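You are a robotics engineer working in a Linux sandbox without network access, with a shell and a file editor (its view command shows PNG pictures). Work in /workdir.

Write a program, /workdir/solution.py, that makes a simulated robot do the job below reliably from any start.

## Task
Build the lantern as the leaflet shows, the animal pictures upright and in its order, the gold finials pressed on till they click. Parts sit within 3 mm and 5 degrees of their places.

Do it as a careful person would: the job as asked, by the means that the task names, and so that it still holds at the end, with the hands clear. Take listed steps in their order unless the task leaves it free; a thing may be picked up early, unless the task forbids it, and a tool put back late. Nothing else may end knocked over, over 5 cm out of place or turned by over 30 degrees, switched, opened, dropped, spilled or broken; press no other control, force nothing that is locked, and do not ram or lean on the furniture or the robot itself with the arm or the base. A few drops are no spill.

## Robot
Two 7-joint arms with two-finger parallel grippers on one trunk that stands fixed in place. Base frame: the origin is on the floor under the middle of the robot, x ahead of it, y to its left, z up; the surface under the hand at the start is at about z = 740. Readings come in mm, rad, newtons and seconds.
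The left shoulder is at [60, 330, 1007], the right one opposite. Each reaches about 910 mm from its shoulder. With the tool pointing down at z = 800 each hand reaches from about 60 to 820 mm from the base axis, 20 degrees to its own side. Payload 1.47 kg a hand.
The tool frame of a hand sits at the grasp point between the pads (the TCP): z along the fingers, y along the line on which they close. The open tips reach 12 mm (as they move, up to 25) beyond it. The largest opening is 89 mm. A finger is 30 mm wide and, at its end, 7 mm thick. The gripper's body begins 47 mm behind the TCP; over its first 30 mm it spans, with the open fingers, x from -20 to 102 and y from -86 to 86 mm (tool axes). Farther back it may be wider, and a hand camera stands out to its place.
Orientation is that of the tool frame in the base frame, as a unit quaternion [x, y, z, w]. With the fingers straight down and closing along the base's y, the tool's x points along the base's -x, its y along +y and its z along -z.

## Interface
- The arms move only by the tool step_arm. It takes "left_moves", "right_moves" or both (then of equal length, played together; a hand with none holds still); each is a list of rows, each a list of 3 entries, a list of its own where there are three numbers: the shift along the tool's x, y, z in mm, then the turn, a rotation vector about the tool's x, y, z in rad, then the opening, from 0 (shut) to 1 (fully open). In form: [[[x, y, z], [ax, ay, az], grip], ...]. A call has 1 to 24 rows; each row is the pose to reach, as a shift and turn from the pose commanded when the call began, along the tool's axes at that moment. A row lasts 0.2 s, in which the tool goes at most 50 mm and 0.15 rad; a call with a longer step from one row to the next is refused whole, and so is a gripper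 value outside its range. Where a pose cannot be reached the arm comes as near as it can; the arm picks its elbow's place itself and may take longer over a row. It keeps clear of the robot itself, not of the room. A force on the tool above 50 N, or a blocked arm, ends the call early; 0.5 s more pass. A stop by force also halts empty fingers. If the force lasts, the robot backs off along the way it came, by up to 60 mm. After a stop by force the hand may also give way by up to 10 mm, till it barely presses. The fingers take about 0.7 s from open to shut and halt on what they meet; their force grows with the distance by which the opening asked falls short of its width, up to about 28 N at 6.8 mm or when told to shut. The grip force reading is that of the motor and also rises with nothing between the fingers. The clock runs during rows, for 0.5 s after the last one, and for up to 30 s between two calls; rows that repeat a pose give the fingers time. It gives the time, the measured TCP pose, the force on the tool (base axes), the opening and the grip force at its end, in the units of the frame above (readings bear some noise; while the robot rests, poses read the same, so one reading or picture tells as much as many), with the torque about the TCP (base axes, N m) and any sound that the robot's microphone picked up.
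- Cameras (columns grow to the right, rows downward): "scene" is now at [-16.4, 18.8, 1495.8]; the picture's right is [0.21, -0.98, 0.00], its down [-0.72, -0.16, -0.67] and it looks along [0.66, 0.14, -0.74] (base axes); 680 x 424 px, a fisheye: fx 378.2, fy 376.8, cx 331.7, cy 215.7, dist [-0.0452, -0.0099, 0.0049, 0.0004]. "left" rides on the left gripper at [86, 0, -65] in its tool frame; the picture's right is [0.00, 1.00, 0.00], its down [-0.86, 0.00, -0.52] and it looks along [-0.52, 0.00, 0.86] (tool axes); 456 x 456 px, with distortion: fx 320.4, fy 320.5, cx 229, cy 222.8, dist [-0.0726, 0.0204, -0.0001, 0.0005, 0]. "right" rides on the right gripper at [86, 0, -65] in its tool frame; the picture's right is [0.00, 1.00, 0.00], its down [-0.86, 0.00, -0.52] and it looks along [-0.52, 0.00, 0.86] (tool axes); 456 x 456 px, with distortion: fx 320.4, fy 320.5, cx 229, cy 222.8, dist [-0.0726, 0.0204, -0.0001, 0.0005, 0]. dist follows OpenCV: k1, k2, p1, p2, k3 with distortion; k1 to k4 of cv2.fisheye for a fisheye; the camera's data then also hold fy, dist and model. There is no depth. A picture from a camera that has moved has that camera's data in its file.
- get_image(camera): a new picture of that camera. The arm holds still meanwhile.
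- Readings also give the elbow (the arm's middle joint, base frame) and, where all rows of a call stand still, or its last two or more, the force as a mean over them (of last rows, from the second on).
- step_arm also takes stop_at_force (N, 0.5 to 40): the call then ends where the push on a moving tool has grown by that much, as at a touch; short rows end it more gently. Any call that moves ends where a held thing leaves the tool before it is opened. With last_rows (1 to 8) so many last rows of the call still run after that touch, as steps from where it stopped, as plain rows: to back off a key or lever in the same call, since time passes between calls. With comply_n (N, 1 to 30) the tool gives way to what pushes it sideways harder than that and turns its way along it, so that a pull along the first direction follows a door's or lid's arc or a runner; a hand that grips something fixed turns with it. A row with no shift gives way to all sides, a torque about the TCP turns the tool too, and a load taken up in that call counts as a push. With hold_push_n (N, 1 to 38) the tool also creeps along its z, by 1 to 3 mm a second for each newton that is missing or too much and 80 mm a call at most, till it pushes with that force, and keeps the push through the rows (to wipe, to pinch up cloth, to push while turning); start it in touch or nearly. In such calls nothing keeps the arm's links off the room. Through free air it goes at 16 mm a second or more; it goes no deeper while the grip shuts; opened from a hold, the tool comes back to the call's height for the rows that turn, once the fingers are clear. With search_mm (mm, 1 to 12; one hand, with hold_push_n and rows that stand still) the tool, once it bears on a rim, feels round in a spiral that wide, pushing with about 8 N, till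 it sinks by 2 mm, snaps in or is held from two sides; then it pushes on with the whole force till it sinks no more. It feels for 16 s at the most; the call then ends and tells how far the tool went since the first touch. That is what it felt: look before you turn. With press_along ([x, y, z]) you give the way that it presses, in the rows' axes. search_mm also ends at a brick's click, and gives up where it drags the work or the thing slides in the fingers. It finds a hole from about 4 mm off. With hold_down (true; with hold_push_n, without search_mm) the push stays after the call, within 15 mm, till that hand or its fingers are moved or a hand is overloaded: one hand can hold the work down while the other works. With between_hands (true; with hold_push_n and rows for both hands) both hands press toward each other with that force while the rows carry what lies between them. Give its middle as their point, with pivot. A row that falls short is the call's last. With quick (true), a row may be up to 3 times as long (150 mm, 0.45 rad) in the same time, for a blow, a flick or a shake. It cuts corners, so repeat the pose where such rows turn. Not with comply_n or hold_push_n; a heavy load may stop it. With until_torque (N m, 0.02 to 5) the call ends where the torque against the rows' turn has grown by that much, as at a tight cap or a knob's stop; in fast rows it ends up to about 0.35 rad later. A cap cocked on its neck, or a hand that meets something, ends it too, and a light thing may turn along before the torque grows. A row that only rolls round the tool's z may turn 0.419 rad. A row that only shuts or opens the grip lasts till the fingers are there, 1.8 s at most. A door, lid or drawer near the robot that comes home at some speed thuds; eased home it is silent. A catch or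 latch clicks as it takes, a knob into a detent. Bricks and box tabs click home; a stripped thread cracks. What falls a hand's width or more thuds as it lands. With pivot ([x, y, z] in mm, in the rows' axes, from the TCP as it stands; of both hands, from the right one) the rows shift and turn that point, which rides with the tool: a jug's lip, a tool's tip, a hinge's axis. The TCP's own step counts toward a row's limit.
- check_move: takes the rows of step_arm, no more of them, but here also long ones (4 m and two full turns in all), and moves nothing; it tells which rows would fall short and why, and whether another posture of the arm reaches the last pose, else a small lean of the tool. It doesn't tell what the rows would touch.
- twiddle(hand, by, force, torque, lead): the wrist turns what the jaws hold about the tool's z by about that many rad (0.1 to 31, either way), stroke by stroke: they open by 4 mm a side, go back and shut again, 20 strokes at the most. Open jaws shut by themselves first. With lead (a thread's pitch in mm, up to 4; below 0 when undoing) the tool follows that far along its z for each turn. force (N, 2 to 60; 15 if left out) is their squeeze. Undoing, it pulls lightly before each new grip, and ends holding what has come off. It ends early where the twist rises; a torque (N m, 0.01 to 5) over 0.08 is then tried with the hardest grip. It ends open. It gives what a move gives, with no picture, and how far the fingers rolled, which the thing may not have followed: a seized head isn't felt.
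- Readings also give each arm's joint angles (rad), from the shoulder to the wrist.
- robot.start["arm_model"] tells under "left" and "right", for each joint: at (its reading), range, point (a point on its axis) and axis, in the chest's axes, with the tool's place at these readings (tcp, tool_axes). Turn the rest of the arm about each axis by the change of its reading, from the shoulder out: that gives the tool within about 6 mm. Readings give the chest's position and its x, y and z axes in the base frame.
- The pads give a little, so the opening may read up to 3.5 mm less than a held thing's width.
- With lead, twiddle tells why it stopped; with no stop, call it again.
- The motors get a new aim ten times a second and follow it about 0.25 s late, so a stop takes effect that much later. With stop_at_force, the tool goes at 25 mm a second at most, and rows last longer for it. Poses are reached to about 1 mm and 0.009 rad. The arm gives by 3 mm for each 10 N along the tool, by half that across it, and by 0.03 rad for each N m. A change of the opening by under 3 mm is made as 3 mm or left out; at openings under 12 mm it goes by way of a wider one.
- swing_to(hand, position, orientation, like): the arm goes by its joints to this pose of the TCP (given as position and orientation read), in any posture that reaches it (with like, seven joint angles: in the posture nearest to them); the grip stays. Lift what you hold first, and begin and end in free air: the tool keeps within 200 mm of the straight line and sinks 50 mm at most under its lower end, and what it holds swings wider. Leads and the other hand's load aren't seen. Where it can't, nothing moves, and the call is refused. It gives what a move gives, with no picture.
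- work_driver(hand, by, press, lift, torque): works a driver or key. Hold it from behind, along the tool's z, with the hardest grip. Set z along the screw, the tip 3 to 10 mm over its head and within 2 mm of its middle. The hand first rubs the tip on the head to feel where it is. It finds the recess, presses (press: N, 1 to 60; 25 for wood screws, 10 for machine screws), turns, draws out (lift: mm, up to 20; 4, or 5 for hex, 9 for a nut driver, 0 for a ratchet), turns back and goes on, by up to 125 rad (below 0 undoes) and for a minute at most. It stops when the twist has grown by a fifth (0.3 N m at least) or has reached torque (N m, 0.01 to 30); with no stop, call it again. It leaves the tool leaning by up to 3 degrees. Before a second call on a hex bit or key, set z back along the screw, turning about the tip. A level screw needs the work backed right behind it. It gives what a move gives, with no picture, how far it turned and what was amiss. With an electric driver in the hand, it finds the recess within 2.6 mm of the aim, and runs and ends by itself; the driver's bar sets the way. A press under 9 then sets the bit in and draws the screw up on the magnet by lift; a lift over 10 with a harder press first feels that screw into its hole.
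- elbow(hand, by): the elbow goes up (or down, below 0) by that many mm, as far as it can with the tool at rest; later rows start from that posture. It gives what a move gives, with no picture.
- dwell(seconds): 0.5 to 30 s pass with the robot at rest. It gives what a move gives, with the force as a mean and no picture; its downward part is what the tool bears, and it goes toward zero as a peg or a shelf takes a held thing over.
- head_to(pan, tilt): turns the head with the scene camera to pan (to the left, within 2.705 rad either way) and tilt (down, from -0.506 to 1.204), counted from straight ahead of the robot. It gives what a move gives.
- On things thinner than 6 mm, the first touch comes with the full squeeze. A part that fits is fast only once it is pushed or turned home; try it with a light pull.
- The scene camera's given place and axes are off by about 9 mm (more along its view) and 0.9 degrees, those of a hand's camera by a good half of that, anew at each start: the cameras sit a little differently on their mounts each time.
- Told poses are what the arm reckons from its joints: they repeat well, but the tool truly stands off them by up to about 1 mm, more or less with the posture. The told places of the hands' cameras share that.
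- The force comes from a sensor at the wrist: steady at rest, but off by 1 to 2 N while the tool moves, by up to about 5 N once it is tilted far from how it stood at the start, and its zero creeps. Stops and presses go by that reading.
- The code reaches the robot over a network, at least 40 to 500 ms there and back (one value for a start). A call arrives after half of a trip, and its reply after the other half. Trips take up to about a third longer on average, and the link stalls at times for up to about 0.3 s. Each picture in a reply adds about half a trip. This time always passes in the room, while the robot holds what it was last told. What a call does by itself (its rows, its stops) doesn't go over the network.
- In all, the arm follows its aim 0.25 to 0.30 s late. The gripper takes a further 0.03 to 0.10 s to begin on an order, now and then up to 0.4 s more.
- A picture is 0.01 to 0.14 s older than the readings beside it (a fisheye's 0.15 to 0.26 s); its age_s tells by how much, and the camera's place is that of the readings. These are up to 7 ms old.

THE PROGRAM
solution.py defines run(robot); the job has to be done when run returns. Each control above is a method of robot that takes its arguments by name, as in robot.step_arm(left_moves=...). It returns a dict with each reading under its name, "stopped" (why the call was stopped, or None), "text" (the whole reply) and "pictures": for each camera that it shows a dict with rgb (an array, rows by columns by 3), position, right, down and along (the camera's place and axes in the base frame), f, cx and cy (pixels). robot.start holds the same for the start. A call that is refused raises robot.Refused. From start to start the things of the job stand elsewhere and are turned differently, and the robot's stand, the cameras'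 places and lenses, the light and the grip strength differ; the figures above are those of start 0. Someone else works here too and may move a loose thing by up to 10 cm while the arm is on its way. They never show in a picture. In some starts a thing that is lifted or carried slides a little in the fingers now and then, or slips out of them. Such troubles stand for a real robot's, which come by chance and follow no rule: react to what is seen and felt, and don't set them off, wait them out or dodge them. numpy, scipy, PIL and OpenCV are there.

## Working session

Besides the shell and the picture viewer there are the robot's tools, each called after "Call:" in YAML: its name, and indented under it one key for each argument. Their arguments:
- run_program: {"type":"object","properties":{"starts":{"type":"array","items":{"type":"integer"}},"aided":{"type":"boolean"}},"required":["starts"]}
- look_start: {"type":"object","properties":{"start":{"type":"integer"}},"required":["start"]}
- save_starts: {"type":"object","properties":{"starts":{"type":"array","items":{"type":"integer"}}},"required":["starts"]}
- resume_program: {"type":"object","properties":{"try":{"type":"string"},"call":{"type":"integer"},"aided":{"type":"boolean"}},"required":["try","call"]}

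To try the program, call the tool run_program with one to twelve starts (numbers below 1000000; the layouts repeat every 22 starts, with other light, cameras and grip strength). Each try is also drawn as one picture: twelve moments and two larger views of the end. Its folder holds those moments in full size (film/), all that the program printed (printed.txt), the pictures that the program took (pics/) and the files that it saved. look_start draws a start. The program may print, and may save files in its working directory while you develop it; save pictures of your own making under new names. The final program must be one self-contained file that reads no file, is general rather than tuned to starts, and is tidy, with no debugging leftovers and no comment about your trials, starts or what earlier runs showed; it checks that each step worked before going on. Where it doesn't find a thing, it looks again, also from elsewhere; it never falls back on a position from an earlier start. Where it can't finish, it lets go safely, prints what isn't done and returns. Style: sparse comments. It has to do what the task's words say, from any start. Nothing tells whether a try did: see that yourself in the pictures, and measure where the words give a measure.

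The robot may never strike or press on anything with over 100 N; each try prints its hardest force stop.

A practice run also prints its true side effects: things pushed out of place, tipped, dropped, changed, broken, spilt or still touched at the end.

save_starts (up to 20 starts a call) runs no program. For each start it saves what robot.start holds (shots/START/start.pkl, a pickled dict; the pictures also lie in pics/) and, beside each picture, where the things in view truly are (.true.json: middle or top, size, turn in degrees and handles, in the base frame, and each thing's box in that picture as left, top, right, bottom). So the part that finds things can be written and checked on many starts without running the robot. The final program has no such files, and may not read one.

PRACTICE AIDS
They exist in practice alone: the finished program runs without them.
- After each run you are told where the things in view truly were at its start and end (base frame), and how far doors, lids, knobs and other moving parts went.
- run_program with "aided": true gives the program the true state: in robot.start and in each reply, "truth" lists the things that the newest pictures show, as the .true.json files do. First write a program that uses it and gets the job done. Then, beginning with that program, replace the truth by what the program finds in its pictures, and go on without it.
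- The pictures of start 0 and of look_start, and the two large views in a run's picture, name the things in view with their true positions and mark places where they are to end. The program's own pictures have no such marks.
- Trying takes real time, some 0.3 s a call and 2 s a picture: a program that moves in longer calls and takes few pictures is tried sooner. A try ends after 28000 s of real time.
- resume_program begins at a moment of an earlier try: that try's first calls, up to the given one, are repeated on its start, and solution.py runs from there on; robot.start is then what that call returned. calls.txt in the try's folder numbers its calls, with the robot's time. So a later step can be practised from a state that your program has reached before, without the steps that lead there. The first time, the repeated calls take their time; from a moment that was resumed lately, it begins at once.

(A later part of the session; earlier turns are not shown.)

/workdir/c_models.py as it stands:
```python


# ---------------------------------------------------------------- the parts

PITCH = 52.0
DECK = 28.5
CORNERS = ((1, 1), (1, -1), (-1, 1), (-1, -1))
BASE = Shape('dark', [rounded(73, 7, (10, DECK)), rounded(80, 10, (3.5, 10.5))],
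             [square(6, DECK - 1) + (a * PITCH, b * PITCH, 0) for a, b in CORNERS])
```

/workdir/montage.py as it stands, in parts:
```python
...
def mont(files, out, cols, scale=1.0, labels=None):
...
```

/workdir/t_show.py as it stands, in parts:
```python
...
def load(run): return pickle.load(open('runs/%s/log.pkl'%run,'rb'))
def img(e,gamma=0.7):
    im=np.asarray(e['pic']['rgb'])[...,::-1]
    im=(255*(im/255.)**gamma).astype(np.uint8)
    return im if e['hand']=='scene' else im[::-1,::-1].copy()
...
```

```bash
cd /workdir && cat dev.py t_show.py t_meas.py t_q.py t_reach.py montage.py mk.sh lg.sh; cat e5.py e6.py
```

```text
import pickle,glob,sys,os,json
import numpy as np
from montage import mont
for f in ('a_core.py','b_vision.py','c_models.py'):
    if os.path.exists('/workdir/'+f): exec(open('/workdir/'+f).read())
np.set_printoptions(precision=2,suppress=True,linewidth=170)
def draw(view,M,shape,hidden=None,zoom=3,pad=20,gamma=0.7,reach=3,crop=True):
    hidden=np.zeros_like(view.blind) if hidden is None else hidden
    e=Edges(view,M,shape,hidden,reach)
    pts=shape.points[e.a]+(shape.points[e.b]-shape.points[e.a])*e.blend
    uv=view.pixels(apply(M,pts)); r=e.errors(view,M,shape)
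    im=(255*(np.clip(view.rgb[...,::-1],0,255)/255)**gamma).astype(np.uint8)
    im=cv2.resize(im,None,fx=zoom,fy=zoom,interpolation=cv2.INTER_CUBIC)
    for p,d,w in zip(uv,r,e.weight):
        c=(0,255,0) if abs(d)<0.5 and w>0.1 else (0,255,255) if abs(d)<1 and w>0.1 else (255,0,255)
        cv2.circle(im,tuple(np.rint((p+0.5)*zoom-0.5).astype(int)),0 if zoom<3 else 1,c,-1)
    if crop and len(uv):
        a=np.maximum((uv.min(0)-pad)*zoom,0).astype(int); b=((uv.max(0)+pad)*zoom).astype(int)
        im=im[a[1]:b[1],a[0]:b[0]]
    return im[::-1,::-1].copy() if not view.fisheye else im
def picfile(f):
    d=json.load(open(f[:-4]+'.json')); d['rgb']=cv2.imread(f)[...,::-1].copy(); return d
from dev import *
def load(run): return pickle.load(open('runs/%s/log.pkl'%run,'rb'))
def img(e,gamma=0.7):
    im=np.asarray(e['pic']['rgb'])[...,::-1]
    im=(255*(im/255.)**gamma).astype(np.uint8)
    return im if e['hand']=='scene' else im[::-1,::-1].copy()
if __name__=='__main__':
    log=load(sys.argv[1]); cols=int(sys.argv[2]); sc=float(sys.argv[3])
    idx=[int(a) for a in sys.argv[4:]] or range(len(log))
    mont([img(log[i]) for i in idx],'/tmp/m.png',cols,sc,['%d %s'%(i,log[i]['tag']) for i in idx])
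from t_show import *
MOUNT=pose((86,0,-65),Rotation.from_euler('zyx',[90,-31.15,0],degrees=True).as_matrix())
def calib(run):
    log=load(run); B=[e for e in log if e['tag']=='B'][0]['B']-(0,0,28)
    out={}
    Lv=[e for e in log if e['tag']=='base' and e['hand']=='left']
    views=[View(e['pic']) for e in Lv]
    for v in views: v.blind[330:]=1
    B0=level(B,0); fix=np.eye(4)
    for reaches in ((25,18,12,8,5),(5,3,2,2)):
        def scene(x):
            Bx=level(pos(B0)+(x[0],x[1],0),yaw_of(B0)+x[2])
            return [(v,inv(e['at']@MOUNT@fix@nudge(x[3:]))@Bx,BASE,np.zeros_like(v.blind)) for v,e in zip(views,Lv)]
        f=Fit(scene,[20,20,0.03,5,5,8,0.015,0.015,0.015],reaches)
        B0=level(pos(B0)+(f.x[0],f.x[1],0),yaw_of(B0)+f.x[2]); fix=fix@nudge(f.x[3:])
    print('left',pos(B0),np.degrees(yaw_of(B0)),pos(fix),np.degrees(rotvec(fix[:3,:3])),f.score)
    out['left']=fix
    Rv=[e for e in log if e['tag']=='base' and e['hand']=='right']
    views=[View(e['pic']) for e in Rv]
    for v in views: v.blind[330:]=1
    f=Fit(lambda x:[(v,inv(e['at']@MOUNT@nudge(x))@B0,BASE,np.zeros_like(v.blind)) for v,e in zip(views,Rv)],[5,5,8,0.015,0.015,0.015],(20,12,8,5,3,2,2))
    print('right',f.x[:3],np.degrees(f.x[3:]),f.score,f.spread)
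    out['right']=nudge(f.x); out['B']=B0
    return out
if not os.path.exists('cal0.pkl'): pickle.dump(calib('009_start0'),open('cal0.pkl','wb'))
CAL=pickle.load(open('cal0.pkl','rb'))
def view(e):
    v=View(e['pic']); v.T=e['at']@MOUNT@CAL[e['hand']]; return v
def rect(v,O,ex,ey,xr,yr,s=4,grid=10,gamma=0.6):
    xs=np.arange(xr[0],xr[1],1/s); ys=np.arange(yr[0],yr[1],1/s)
    X,Y=np.meshgrid(xs,ys); P=O+X[...,None]*ex+Y[...,None]*ey
    uv=v.project(P.reshape(-1,3)).reshape(X.shape+(2,)).astype(np.float32)
    im=cv2.remap(v.rgb[...,::-1],uv[...,0],uv[...,1],cv2.INTER_CUBIC)
    im=(255*(np.clip(im,0,255)/255)**gamma).astype(np.uint8); g=im.copy()
    for a in range(int(np.ceil(xr[0]/grid))*grid,int(xr[1]),grid):
        c=int(round((a-xr[0])*s)); cv2.line(g,(c,0),(c,9999),(255,128,0) if a else (0,255,0),1)
    for a in range(int(np.ceil(yr[0]/grid))*grid,int(yr[1]),grid):
        c=int(round((a-yr[0])*s)); cv2.line(g,(0,c),(9999,c),(255,128,0) if a else (0,255,0),1)
    im=cv2.addWeighted(im,0.65,g,0.35,0)
    k=grid*(2 if grid*s<34 else 1)
    for a in range(int(np.ceil(xr[0]/k))*k,int(xr[1]),k): cv2.putText(im,str(a),(int((a-xr[0])*s)+1,im.shape[0]-4),0,0.36,(0,0,255),1)
    for a in range(int(np.ceil(yr[0]/k))*k,int(yr[1]),k): cv2.putText(im,str(a),(1,int((a-yr[0])*s)-2),0,0.36,(0,0,255),1)
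    return im
if __name__=='__main__':
    log=load('010_start0'); ims=[]
    e=log[0]; T=e['L']; ims.append(rect(view(e),pos(T),T[:3,0],T[:3,2],(-100,120),(-230,40),2.6))
    for i in (1,3,5):
        e=log[i]; T=e['L']; ims.append(rect(view(e),pos(T),T[:3,1],T[:3,2],(-110,110),(-230,40),2.6))
    mont(ims,'/tmp/m.png',2,1)
from dev import *
st=pickle.load(open('shots/0/start.pkl','rb'))
CL,CR=[Chain(st['arm_model'][n],np.array(st['chest position'])) for n in ('left','right')]
def eye(t,d,yaw,pitch,roll=0,off=0):
    return from_above(t,rad(yaw),rad(pitch),rad(roll))@shift(-86+0.5175*d,off,65-0.8557*d)
if __name__=='__main__':
    for pitch in (60,90,100,110,121):
        T=eye((480,150,1060),270,90,pitch); print(pitch,pos(T),T[:3,2],CR.posture(T))
    for pitch in (-40,-59):
        T=eye((480,150,1060),270,270,pitch); print(pitch,pos(T),T[:3,2],CR.posture(T))
    print(st['arm_model']['right'])
from dev import *
def truth(s):
    seen={}
    for c in ('scene','left','right'):
        for t in json.load(open('shots/%d/pics/000_%s.true.json'%(s,c)))['things']:
            seen[(t['name'],tuple(t['centre']))]=t
    return list(seen.values())
if __name__=='__main__':
  for s in range(22):
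    T=truth(s); out=[]
    def r(t): 
        x,y,_=t['centre']; return '(%d,%d|%d)L%dR%d'%(x,y,t['yaw'],np.hypot(x-60,y-330),np.hypot(x-60,y+330))
    def rr(t):
        x,y,_=t['centre']; l,r_=np.hypot(x-60,y-330),np.hypot(x-60,y+330); return 'L%d'%l if l<max(r_,680) else 'R%d'%r_
    g=lambda n:[t for t in T if n in t['name']]
    print(s,'base',[t['centre'][:2] for t in g('plinth')],'cat',r(g('cat')[0]),'bear',r(g('bear')[0]),'rab',rr(g('rabbit')[0]),'dog',rr(g('dog')[0]),'post',' '.join(rr(t) for t in g('post')),'rail',' '.join(rr(t) for t in g('rail')),'fin',' '.join(rr(t) for t in g('finial')),'cand',' '.join(rr(t) for t in g('candle')),'roof',' '.join(rr(t) for t in g('roof')))
import sys, cv2, numpy as np
def mont(files, out, cols, scale=1.0, labels=None):
    ims=[cv2.imread(f) if isinstance(f,str) else f for f in files]
    ims=[cv2.resize(i,None,fx=scale,fy=scale,interpolation=cv2.INTER_CUBIC) for i in ims]
    h=max(i.shape[0] for i in ims); w=max(i.shape[1] for i in ims)
    rows=(len(ims)+cols-1)//cols
    M=np.zeros((rows*h,cols*w,3),np.uint8)
    for k,i in enumerate(ims):
        r,c=divmod(k,cols); M[r*h:r*h+i.shape[0],c*w:c*w+i.shape[1]]=i
        lab=labels[k] if labels else (files[k].split('/')[-1][:-4] if isinstance(files[k],str) else str(k))
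        cv2.putText(M,str(lab),(c*w+4,r*h+16),0,0.5,(0,255,255),1)
    cv2.imwrite(out,M)
if __name__=='__main__':
    mont(sys.argv[4:],sys.argv[1],int(sys.argv[2]),float(sys.argv[3]))
#!/bin/bash
cat "$@" > solution.py
#!/bin/bash
sed -e 's/stopped in row \([0-9]*\) (\(left\|right\) hand): the force on the tool changed by as.*/STOP \1/' -e 's/\(left\|right\) joints allow[^]]*\]//g' runs/$1/log.txt | cut -c1-${2:-200}
def tips(p,yaw,pitch): return from_above(p,yaw,pitch)@shift(z=-25)
def run(robot):
    x=X(robot); L,R,P=x.L,x.R,x.P
    L.opening=0; R.opening=89
    B=vec(540.2,200,740)
    T=L.aim
    L.send([raised(T,-2.5)]*3); x.bot.call('dwell',seconds=0.5); L.aim=raised(T,-2.5)
    L.send([raised(T,3)]*2); L.aim=raised(T,3)
    L.send([shift(y=1.2)@raised(T,3)]*3); L.aim=shift(y=1.2)@raised(T,3)
    x.down(L,30); P('>>>',L.at[2,3]-895)
    L.grip(22); L.grip(22); L.move(raised(L.aim,100))
    x.pick(R,from_above((617,-308,771),rad(125-180)),30,'railR')
    x.put(R,from_above((350,0,771),rad(0)),30,'railR',up=15,hi=950)
    R.swing(from_above((400,-330,1060),rad(0)))
    x.pick(L,from_above((350,0,771),0),30,'rail')
    G=from_above(B+52*EY+(0,0,28+96+31),0)
    x.put(L,G,22,'rail',up=52,lead=(0,0,31),hi=1000)
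    gF=from_above((-50.5,0,26),rad(90))
    x.pick(L,level((483,436,756),rad(-99+90))@gF,55,'frame')
    x.put(L,level(B+(0,0,148),0)@gF,45,'frame',up=30,lead=(0,0,26),hi=1000)
    x.pick(L,from_above((413,271,767),rad(123)),36,'finial')
    x.put(L,from_above((350,100,767),rad(142-10)),36,'finial',up=15,hi=900,over=1)
    L.grip(89)
    L.swing(x.eye((350,100,749),130,-48,31))
    x.shot('left','lying')
    x.bot.call('dwell',seconds=5)
    r=x.shot('left','lying'); P(r.get('truth'))
    L.swing(x.eye((350,100,749),130,42,0)); x.shot('left','lying side')
    L.swing(x.eye((350,100,749),130,132,-20)); x.shot('left','lying end')
    L.move(raised(L.aim,150))
    L.swing(x.eye((540,200,900),180,0,31)); x.shot('left','top')
    L.swing(x.eye((540,200,900),180,90,-20)); x.shot('left','top')
    L.swing(x.eye((396,673,770),170,0,31)); x.shot('left','roof')
    L.swing(x.eye((396,673,770),170,-90,-25)); x.shot('left','roof')
def run(robot):
    x=X(robot); L,R,P=x.L,x.R,x.P
    L.opening=89; R.opening=89
    B=vec(540.2,200,740)
    al=rad(60)
    # finial frame: z = axis, x = up while lying
    zt=vec(-np.cos(al),0,-np.sin(al)); xt=vec(np.sin(al),0,-np.cos(al))
    g=pose(vec(-7.5,0,10)+15*xt-25*zt,np.column_stack([xt,cross(zt,xt),zt]))
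    L.swing(from_above((396,673,1000),rad(-90)))
    x.pick(L,from_above((351,100,767),rad(132)),36,'finial')
    x.put(L,from_above((380,30,767),rad(105)),36,'finial',up=15,hi=1000,over=1)
    a=vec(np.cos(rad(105)),np.sin(rad(105)),0)
    F=pose(vec(380,30,749)-12.5*a,np.column_stack([EZ,cross(a,EZ),a]))
    G=F@g; P(G,L.chain.posture(G),L.chain.posture(raised(G,250)))
    L.swing(from_above((380,100,1000),rad(-75)))
    L.grip(36); L.swing(raised(G,250)); L.move(raised(G,50)); x.shot('left','pre'); P(L.q)
    x.down(L,50,5); x.shot('left','at'); L.grip(0); L.move(raised(G,30),step=10); x.shot('left','held'); L.move(raised(G,280))
    G=level(B+(-52,52,157),rad(90))@g
    L.swing(raised(G,100)); L.move(raised(G,20)); x.settle(L,raised(G,20)); x.shot('left','above')
    x.down(L,22,5,2); P('>>>',L.at[2,3]-G[2,3]); x.shot('left','in')
    L.grip(28); L.grip(28); x.shot('left','open'); L.move(raised(L.aim,50),step=10); x.shot('left','done')
    L.grip(0)
    T=from_above(B+(-52,52,157+25+25+15),rad(90)); L.move(T); x.shot('left','prepress')
    x.down(L,20,4,2); P('>>> touch',L.at[2,3]-25-897)
    r=L.send([L.aim]*5,hold_push_n=36); P(r['text'][-400:]); P('>>> pressed',L.at[2,3]-25-897)
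    L.move(raised(L.aim,40)); r=x.shot('left','pressed'); P(x.truth(r,'finial'))
    L.swing(from_above((396,673,1000),rad(4)))
    x.pick(L,from_above((396,673,808),rad(4)),45,'roof')
    x.put(L,from_above(B+(0,0,157-8+68),0),40,'roof',up=30,lead=(0,0,68),hi=1020,over=6)
    r=x.shot('left','end'); P(x.truth(r,'roof'))
```

View /workdir/start0/pics/000_scene.png

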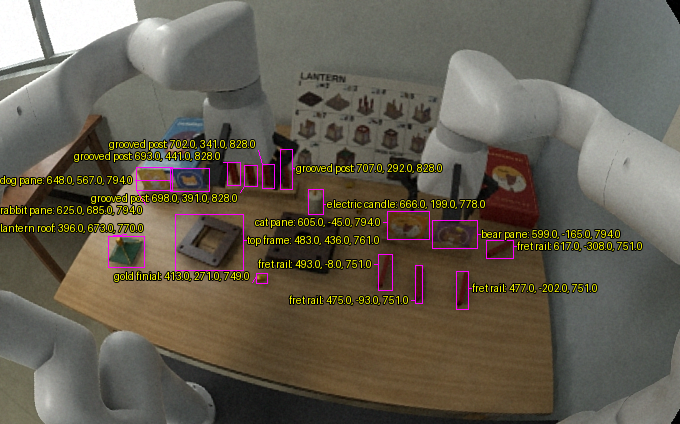

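```bash
cd /workdir && cat t_leaf.py; ls shots/0 shots/0/pics; ls runs/016_start100 runs/009_start3 runs/009_start3/pics | head -60; python3 - <<'E'
from dev import *
ims=[]
for s in range(22):
    im=cv2.imread('shots/%d/pics/000_scene.png'%s)
    ims.append((255*(im/255.)**0.7).astype(np.uint8)[40:230,180:520])
mont(ims[:12],'/tmp/m.png',4,1.4)
E
```

```text
from dev import *
ims=[]
for s in (0,3):
    log=pickle.load(open('runs/009_start%d/log.pkl'%s,'rb'))
    for e in log:
        if e['tag']=='leaflet':
            im=np.asarray(e['pic']['rgb'])[...,::-1].copy()
            ims.append(im)
mont(ims,'/tmp/leaf.png',2,2.0)
shots/0:
pics
start.pkl

shots/0/pics:
000_left.json
000_left.png
000_left.true.json
000_right.json
000_right.png
000_right.true.json
000_scene.json
000_scene.png
000_scene.true.json
runs/009_start3:
calls.txt
film
film.png
log.pkl
log.txt
pics
printed.txt
solution.py

runs/009_start3/pics:
000_left.json
000_left.png
000_right.json
000_right.png
000_scene.json
000_scene.png
011_scene.json
011_scene.png
016_left.json
016_left.png
019_left.json
019_left.png
023_left.json
023_left.png
026_left.json
026_left.png
030_left.json
030_left.png
033_left.json
033_left.png
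037_left.json
037_left.png
040_left.json
040_left.png
044_left.json
044_left.png
050_right.json
050_right.png
054_right.json
054_right.png
061_right.json
061_right.png

runs/016_start100:
calls.txt
film
film.png
log.pkl
log.txt
pics
printed.txt
solution.py
```

View /tmp/m.png

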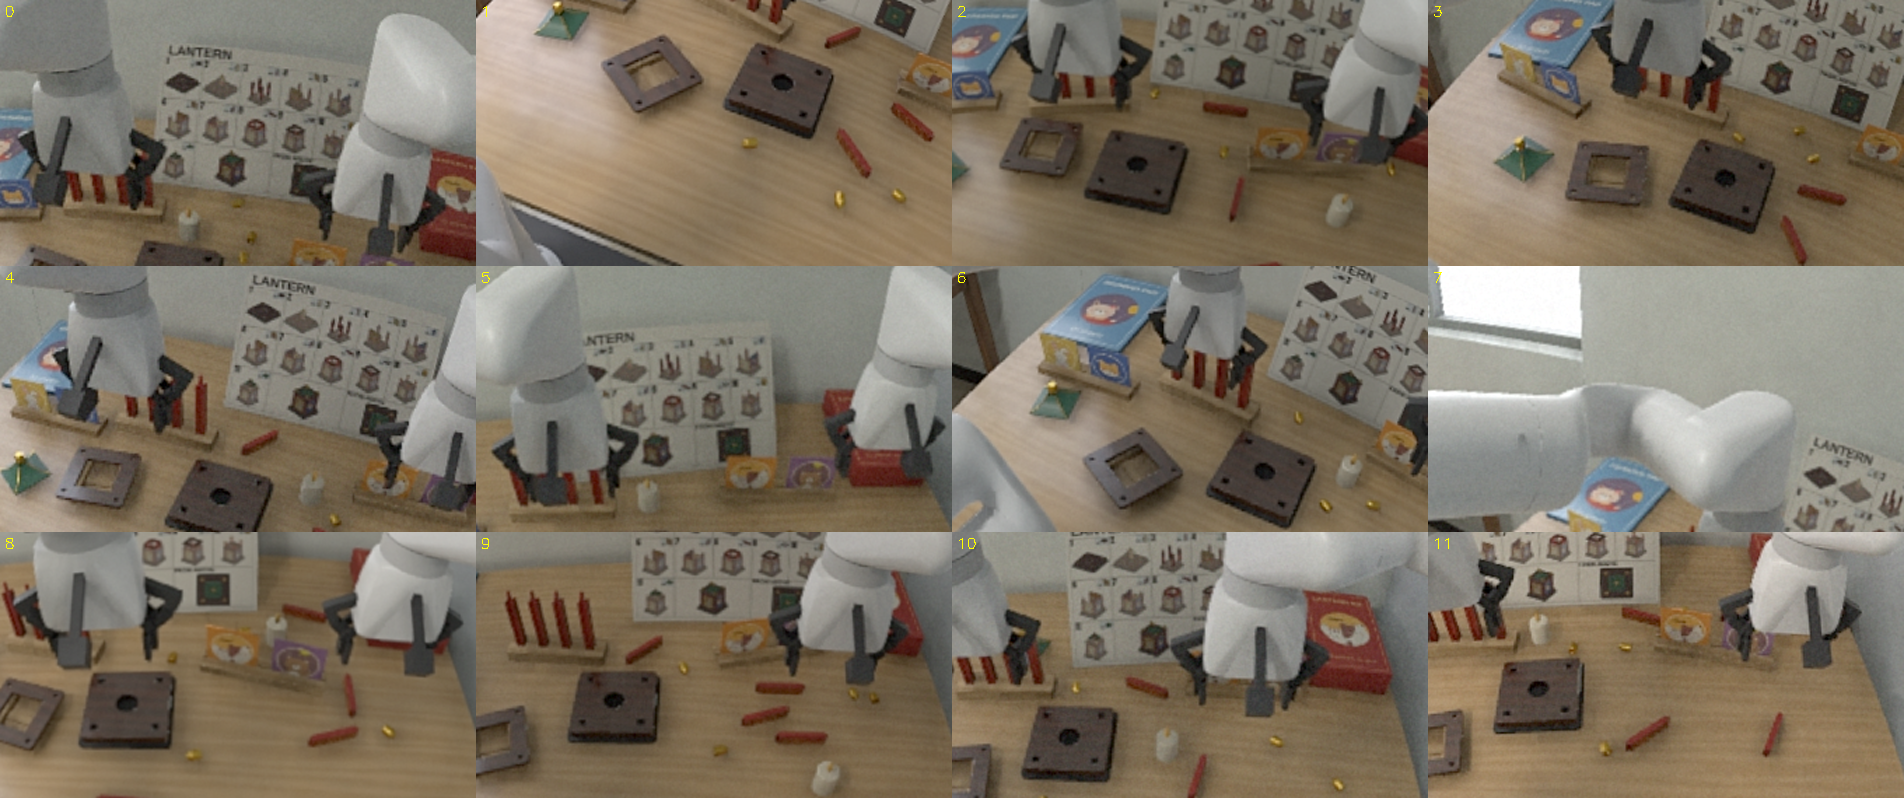

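```bash
cd /workdir && python3 - <<'E'
from t_show import *
for s in (0,3,9,14):
    try:
        log=load('009_start%d'%s); print(s,[(i,e['tag'],e.get('hand')) for i,e in enumerate(log)])
    except Exception as ex: print(s,ex)
E
python3 t_leaf.py; python3 t_reach.py | cut -c1-260
```

```text
0 [(0, 'scene', 'scene'), (1, 'B', None), (2, 'base', 'left'), (3, 'base', 'left'), (4, 'base', 'left'), (5, 'base', 'left'), (6, 'base', 'left'), (7, 'base', 'left'), (8, 'base', 'left'), (9, 'base', 'left'), (10, 'base', 'left'), (11, 'base', 'right'), (12, 'base', 'right'), (13, 'leaflet', 'left')]
3 [(0, 'scene', 'scene'), (1, 'B', None), (2, 'base', 'left'), (3, 'base', 'left'), (4, 'base', 'left'), (5, 'base', 'left'), (6, 'base', 'left'), (7, 'base', 'left'), (8, 'base', 'left'), (9, 'base', 'left'), (10, 'base', 'left'), (11, 'base', 'right'), (12, 'base', 'right'), (13, 'base', 'right')]
9 [Errno 2] No such file or directory: 'runs/009_start9/log.pkl'
14 [Errno 2] No such file or directory: 'runs/009_start14/log.pkl'
0 base [] cat (605,-45|-93)L661R615 bear (599,-165|-93)L731R563 rab L667 dog L633 post L642 L640 L642 L648 rail L592 L675 R557 L549 fin L357 cand L619 roof L480
1 base [] cat (667,-152|-86)L775R632 bear (675,-272|-86)L860R617 rab L644 dog L596 post L667 L658 L651 L649 rail L555 R554 R698 L727 fin L492 cand R492 roof L526
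2 base [] cat (628,-46|-78)L681R635 bear (652,-164|-78)L771R614 rab L679 dog L646 post L630 L639 L651 rail L489 L566 L558 L724 fin R722 L625 cand R498 roof L467
3 base [] cat (724,-166|-86)L828R683 bear (731,-286|-86)L910R672 rab L644 dog L580 post L638 L639 L645 L655 rail L471 L647 L559 L666 fin L640 cand L588 roof L419
4 base [] cat (658,-83|-85)L726R647 bear (669,-202|-85)L808R622 rab L674 dog L623 post L634 L628 L626 L627 rail L668 L553 L504 L574 fin L657 cand L619 roof L492
5 base [] cat (718,-185|-94)L835R673 bear (710,-305|-94)L908R650 rab L581 dog L572 post L649 L654 L663 L676 rail L664 L672 L458 R482 fin L314 cand L715 roof L352
6 base [] cat (703,-67|-97)L755R694 bear (688,-186|-97)L812R644 rab L636 dog L591 post L630 L623 L618 L618 rail R554 L615 L519 R467 fin L564 cand L641 roof L534
7 base [] cat (638,-101|-99)L721R621 bear (618,-219|-99)L782R568 rab L657 dog L604 post L612 L614 L620 L630 rail L457 R702 L691 L607 fin L749 cand L628 roof L426
8 base [] cat (647,-31|-104)L689R658 bear (617,-147|-104)L733R586 rab L648 dog L620 post L668 L653 L640 L632 rail R756 R527 L352 R445 fin R441 cand R698 roof L483
9 base [] cat (731,-89|-75)L791R712 bear (762,-205|-75)L882R713 rab L675 dog L623 post L691 L685 L683 L683 rail R551 R606 L714 R487 fin R573 cand L656 roof L401
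10 base [] cat (697,-60|-90)L746R691 bear (698,-180|-90)L816R655 rab L686 dog L646 post L628 L622 L620 L621 rail L461 L549 L674 L548 fin R525 cand L559 roof L737
11 base [] cat (704,-122|-105)L786R676 bear (672,-238|-105)L834R618 rab L693 dog L663 post L692 L686 L683 L684 rail R762 R429 R782 L569 fin L692 cand L710 roof L537
12 base [] cat (622,-1|-89)L652R651 bear (623,-121|-89)L721R600 rab L602 dog L542 post L672 L667 L665 L666 rail L381 R647 L615 R701 fin L652 cand R493 roof L436
13 base [] cat (663,-50|-90)L712R664 bear (663,-170|-90)L783R623 rab L666 dog L573 post L671 L651 L634 L620 rail L539 L718 L566 L618 fin L318 cand L677 roof L392
14 base [] cat (713,-100|-90)L781R692 bear (713,-220|-90)L853R662 rab L693 dog L615 post L667 L686 L708 L732 rail L710 L656 L794 L517 fin L671 cand R604 roof L383
15 base [] cat (727,-128|-89)L809R696 bear (729,-248|-89)L884R674 rab L658 dog L640 post L670 L672 L677 L687 rail R743 L649 L460 R537 fin R560 cand R590 roof L513
16 base [] cat (643,-169|-82)L767R604 bear (660,-288|-82)L861R601 rab L636 dog L602 post L655 L647 L641 L640 rail L543 L605 L369 R802 fin R381 cand R520 roof L493
17 base [] cat (662,-201|-88)L802R615 bear (665,-321|-88)L888R605 rab L627 dog L595 post L635 L637 L644 L653 rail R402 R316 L588 R530 fin R554 cand L437 roof L352
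18 base [] cat (641,-213|-120)L795R592 bear (580,-317|-120)L830R520 rab L637 dog L592 post L636 L641 L650 L663 rail R696 L566 R663 R365 fin L642 cand L521 roof L459
19 base [] cat (663,-200|-90)L802R616 bear (663,-320|-90)L886R603 rab L636 dog L597 post L644 L658 L676 L697 rail R652 R358 R499 L602 fin L418 cand L518 roof L345
20 base [] cat (663,-150|-90)L770R629 bear (663,-270|-90)L850R605 rab L617 dog L599 post L678 L676 L678 L683 rail L722 L594 R672 L676 fin R542 cand L532 roof L295
21 base [] cat (601,-81|-106)L679R595 bear (569,-196|-106)L731R526 rab L649 dog L599 post L625 L632 L643 L658 rail L498 R708 R544 L631 fin L562 cand L690 roof L528
```

View /tmp/leaf.png

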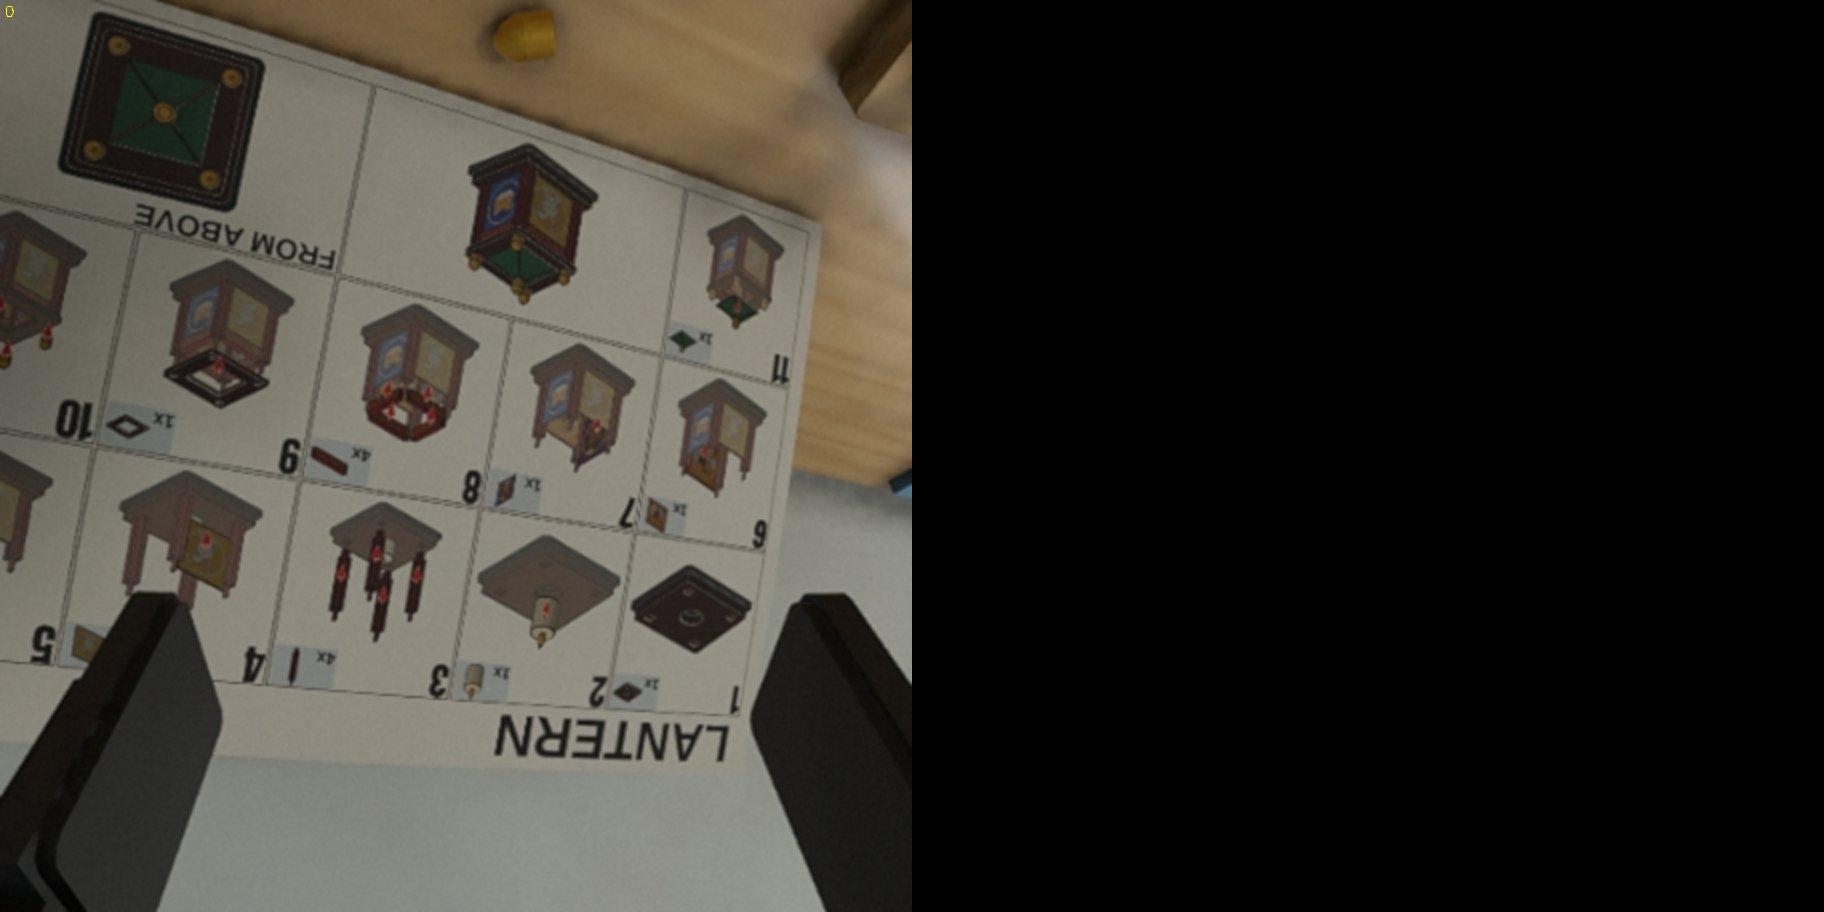

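```bash
cd /workdir && python3 - <<'E'
from t_show import *
for r in ('010','011','012','013','014','015'):
    try:
        log=load(r+'_start0'); print(r,[(i,e['tag'],e.get('hand')[0]) for i,e in enumerate(log)])
    except Exception as ex: print(r,ex)
E
cat e3.py e4.py | head -70
```

```text
010 [(0, 'side', 'r'), (1, 'back89', 'r'), (2, 'back45', 'r'), (3, 'back30', 'r'), (4, 'back15', 'r'), (5, 'back0', 'r'), (6, 'front', 'r'), (7, 'prepost', 'l'), (8, 'prepost2', 'l'), (9, 'gripped', 'l'), (10, 'lifted', 'l'), (11, 'post_mid', 'r'), (12, 'post_bottom', 'r'), (13, 'post_top', 'r'), (14, 'pre', 'l'), (15, 'in', 'l'), (16, 'open', 'l'), (17, 'top', 'l'), (18, 'top', 'l'), (19, 'top', 'l'), (20, 'top', 'l'), (21, 'top', 'l')]
011 [(0, 'candle pre', 'l'), (1, 'candle held', 'l'), (2, 'candle above', 'l'), (3, 'candle in', 'l'), (4, 'candle done', 'l'), (5, 'post pre', 'l'), (6, 'post held', 'l'), (7, 'post above', 'l'), (8, 'post in', 'l'), (9, 'post done', 'l'), (10, 'post pre', 'l'), (11, 'post held', 'l'), (12, 'post above', 'l'), (13, 'post in', 'l'), (14, 'post done', 'l'), (15, 'post pre', 'l'), (16, 'post held', 'l'), (17, 'post above', 'l'), (18, 'post in', 'l'), (19, 'post done', 'l'), (20, 'post pre', 'l'), (21, 'post held', 'l'), (22, 'post above', 'l'), (23, 'post in', 'l'), (24, 'post done', 'l'), (25, 'rabbit pre', 'l'), (26, 'rabbit held', 'l'), (27, 'paneA', 'r'), (28, 'paneB', 'r'), (29, 'rabbit above', 'l'), (30, 'rabbit in', 'l'), (31, 'rabbit done', 'l'), (32, 'dog pre', 'l'), (33, 'dog held', 'l'), (34, 'dog above', 'l'), (35, 'dog in', 'l'), (36, 'dog done', 'l')]
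012 [(0, 'cat pre', 'r'), (1, 'cat held', 'r'), (2, 'hand far', 'l'), (3, 'hand near', 'l'), (4, 'hand at', 'l'), (5, 'both', 'r'), (6, 'passed', 'l'), (7, 'cat above', 'l'), (8, 'cat in', 'l'), (9, 'cat done', 'l'), (10, 'bear pre', 'r'), (11, 'bear held', 'r'), (12, 'hand far', 'l'), (13, 'hand near', 'l'), (14, 'hand at', 'l'), (15, 'both', 'r'), (16, 'passed', 'l'), (17, 'bear above', 'l'), (18, 'bear in', 'l'), (19, 'bear done', 'l'), (20, 'rail pre', 'l'), (21, 'rail held', 'l'), (22, 'rail above', 'l'), (23, 'rail in', 'l'), (24, 'rail done', 'l'), (25, 'rail pre', 'l'), (26, 'rail held', 'l'), (27, 'rail above', 'l'), (28, 'rail in', 'l'), (29, 'rail done', 'l'), (30, 'railR pre', 'r'), (31, 'railR held', 'r'), (32, 'railR above', 'r'), (33, 'railR in', 'r'), (34, 'railR done', 'r'), (35, 'rail pre', 'l'), (36, 'rail held', 'l'), (37, 'rail above', 'l'), (38, 'rail in', 'l'), (39, 'rail done', 'l'), (40, 'railR pre', 'r'), (41, 'railR held', 'r'), (42, 'railR above', 'r'), (43, 'railR in', 'r'), (44, 'railR done', 'r'), (45, 'rail pre', 'l'), (46, 'rail held', 'l'), (47, 'rail above', 'l'), (48, 'rail in', 'l'), (49, 'rail done', 'l'), (50, 'frame pre', 'l'), (51, 'frame held', 'l'), (52, 'frame above', 'l'), (53, 'frame in', 'l'), (54, 'frame done', 'l'), (55, 'finial pre', 'l')]
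013 [(0, 'railR pre', 'r'), (1, 'railR held', 'r'), (2, 'railR above', 'r'), (3, 'railR in', 'r'), (4, 'railR done', 'r'), (5, 'rail pre', 'l'), (6, 'rail held', 'l'), (7, 'rail above', 'l'), (8, 'rail in', 'l'), (9, 'rail done', 'l'), (10, 'frame pre', 'l'), (11, 'frame held', 'l'), (12, 'frame above', 'l'), (13, 'frame in', 'l'), (14, 'frame done', 'l'), (15, 'finial pre', 'l'), (16, 'finial held', 'l'), (17, 'finial above', 'l'), (18, 'finial in', 'l'), (19, 'finial done', 'l'), (20, 'lying', 'l'), (21, 'lying', 'l'), (22, 'lying side', 'l'), (23, 'lying end', 'l'), (24, 'top', 'l'), (25, 'top', 'l'), (26, 'roof', 'l'), (27, 'roof', 'l')]
014 [Errno 2] No such file or directory: 'runs/014_start0/log.pkl'
015 [(0, 'finial pre', 'l'), (1, 'finial held', 'l'), (2, 'finial above', 'l'), (3, 'finial in', 'l'), (4, 'finial done', 'l'), (5, 'pre', 'l'), (6, 'at', 'l'), (7, 'held', 'l'), (8, 'above', 'l'), (9, 'in', 'l'), (10, 'open', 'l'), (11, 'done', 'l'), (12, 'prepress', 'l')]
def run(robot):
    x=X(robot); L,R,P=x.L,x.R,x.P
    B=vec(540.2,200,740)
    R.swing(from_above((400,-330,1060),rad(90)))
    x.pick(L,from_above((666,199,800),rad(0)),60,'candle')
    x.put(L,from_above(B+(0,0,60+10),rad(0)),60,'candle',up=30,over=12,hi=1000)
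    for (px,py),(a,b) in zip(((707,292),(702.3,341.5),(697.7,391.4),(693.3,441.2)),((1,-1),(1,1),(-1,-1),(-1,1))):
        x.pick(L,from_above((px,py,749+133),rad(5),rad(15)),32,'post')
        G=from_above(B+(a*52,b*52,11+133),0,rad(15))
        x.put(L,G,32,'post',up=27,lead=apply(inv(G),pos(G)-(0,0,133)),hi=1080)
    for (px,py),side,name in (((625,685),180,'rabbit'),((648,567),270,'dog')):
        x.pick(L,from_above((px,py,842),rad(-79+180)),24,name)
        n=vec(np.cos(rad(side)),np.sin(rad(side)),0)
        G=from_above(B+52*n+(0,0,28+96),rad(side-90))
        if name=='rabbit':
            L.swing(from_above((480,150,1100),rad(0))); R.swing(x.eye((480,150,1050),220,270,-59)); x.shot('right','paneA')
            L.swing(from_above((480,150,1100),rad(170))); x.shot('right','paneB'); R.swing(from_above((400,-330,1060),rad(90)))
        x.put(L,G,14,name,up=150,lead=(0,0,96),hi=1030)
def tips(p,yaw,pitch): return from_above(p,yaw,pitch)@shift(z=-25)
def run(robot):
    x=X(robot); L,R,P=x.L,x.R,x.P
    B=vec(540.2,200,740)
    gR=tips((27,0,-18),0,rad(-30)); gL=tips((-18,0,-17),np.pi,rad(-15))
    for (px,py),side,name,yaw in (((605,-45),0,'cat',-90),((599,-165),90,'bear',0)):
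        L.swing(from_above((420,330,1060),rad(90)))
        x.pick(R,level((px,py,842),rad(-93))@gR,24,name,back=70)
        H=level((450,0,980),rad(-90))
        R.swing(H@gR); L.grip(30)
        L.swing(H@shift(-60,0,90)@gL); x.shot('left','hand far')
        L.move(H@gL@shift(z=-60)); x.shot('left','hand near')
        r=x.down(L,60,6,10,(H@gL)[:3,2]); x.shot('left','hand at')
        L.grip(0); x.shot('right','both'); R.grip(30); R.grip(30); R.move(R.aim@shift(z=-80)); x.shot('left','passed')
        R.swing(from_above((400,-330,1060),rad(0)))
        n=vec(np.cos(rad(side)),np.sin(rad(side)),0)
        G=level(B+52*n+(0,0,28+96),rad(yaw))@gL
        x.put(L,G,14,name,up=150,lead=apply(inv(gL),(0,0,-96)),hi=1030,over=0)
    for (px,py,yw),side in zip(((493,-8,175),(475,-93,3),(477,-202,171),(617,-308,125)),(180,270,0,90)):
        if py<-100:
            x.pick(R,from_above((px,py,771),rad(yw-180)),30,'railR')
            x.put(R,from_above((350,0,771),rad(0)),30,'railR',up=15,hi=950)
            R.swing(from_above((400,-330,1060),rad(0)))
            px,py,yw=350,0,0
        x.pick(L,from_above((px,py,771),rad(wrap(yw,180))),30,'rail')
        n=vec(np.cos(rad(side)),np.sin(rad(side)),0)
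        G=from_above(B+52*n+(0,0,28+96+31),rad(90 if side%180==0 else 0))
        x.put(L,G,22,'rail',up=52,lead=(0,0,31),hi=1000)
    gF=from_above((-50.5,0,26),rad(90))
    x.pick(L,level((483,436,756),rad(-99+90))@gF,55,'frame')
    x.put(L,level(B+(0,0,148),0)@gF,45,'frame',up=30,lead=(0,0,26),hi=1000)
    x.pick(L,from_above((413,271,767),rad(-57)),36,'finial')
    x.put(L,from_above((350,100,767),rad(-38)),36,'finial',up=15,hi=900,over=1)
    x.shot('left','lying')
    x.bot.call('dwell',seconds=5)
    r=x.shot('left','lying'); P(r.get('truth'))
```

```bash
cd /workdir && python3 - <<'E'
from t_show import *
sel=[('011',0),('011',2),('011',5),('011',6),('011',17),('011',25),('011',26),('011',34),('012',0),('012',3),('012',6),('012',17),('012',20),('012',21),('012',27),('013',10),('013',12),('015',5),('015',8),('013',27)]
L={}
ims=[];labs=[]
for r,i in sel:
    if r not in L: L[r]=load(r+'_start0')
    ims.append(img(L[r][i])); labs.append(r+' %d '%i+L[r][i]['tag'])
mont(ims,'/tmp/m.png',5,0.85,labs)
E
```

```text
(no output)
```

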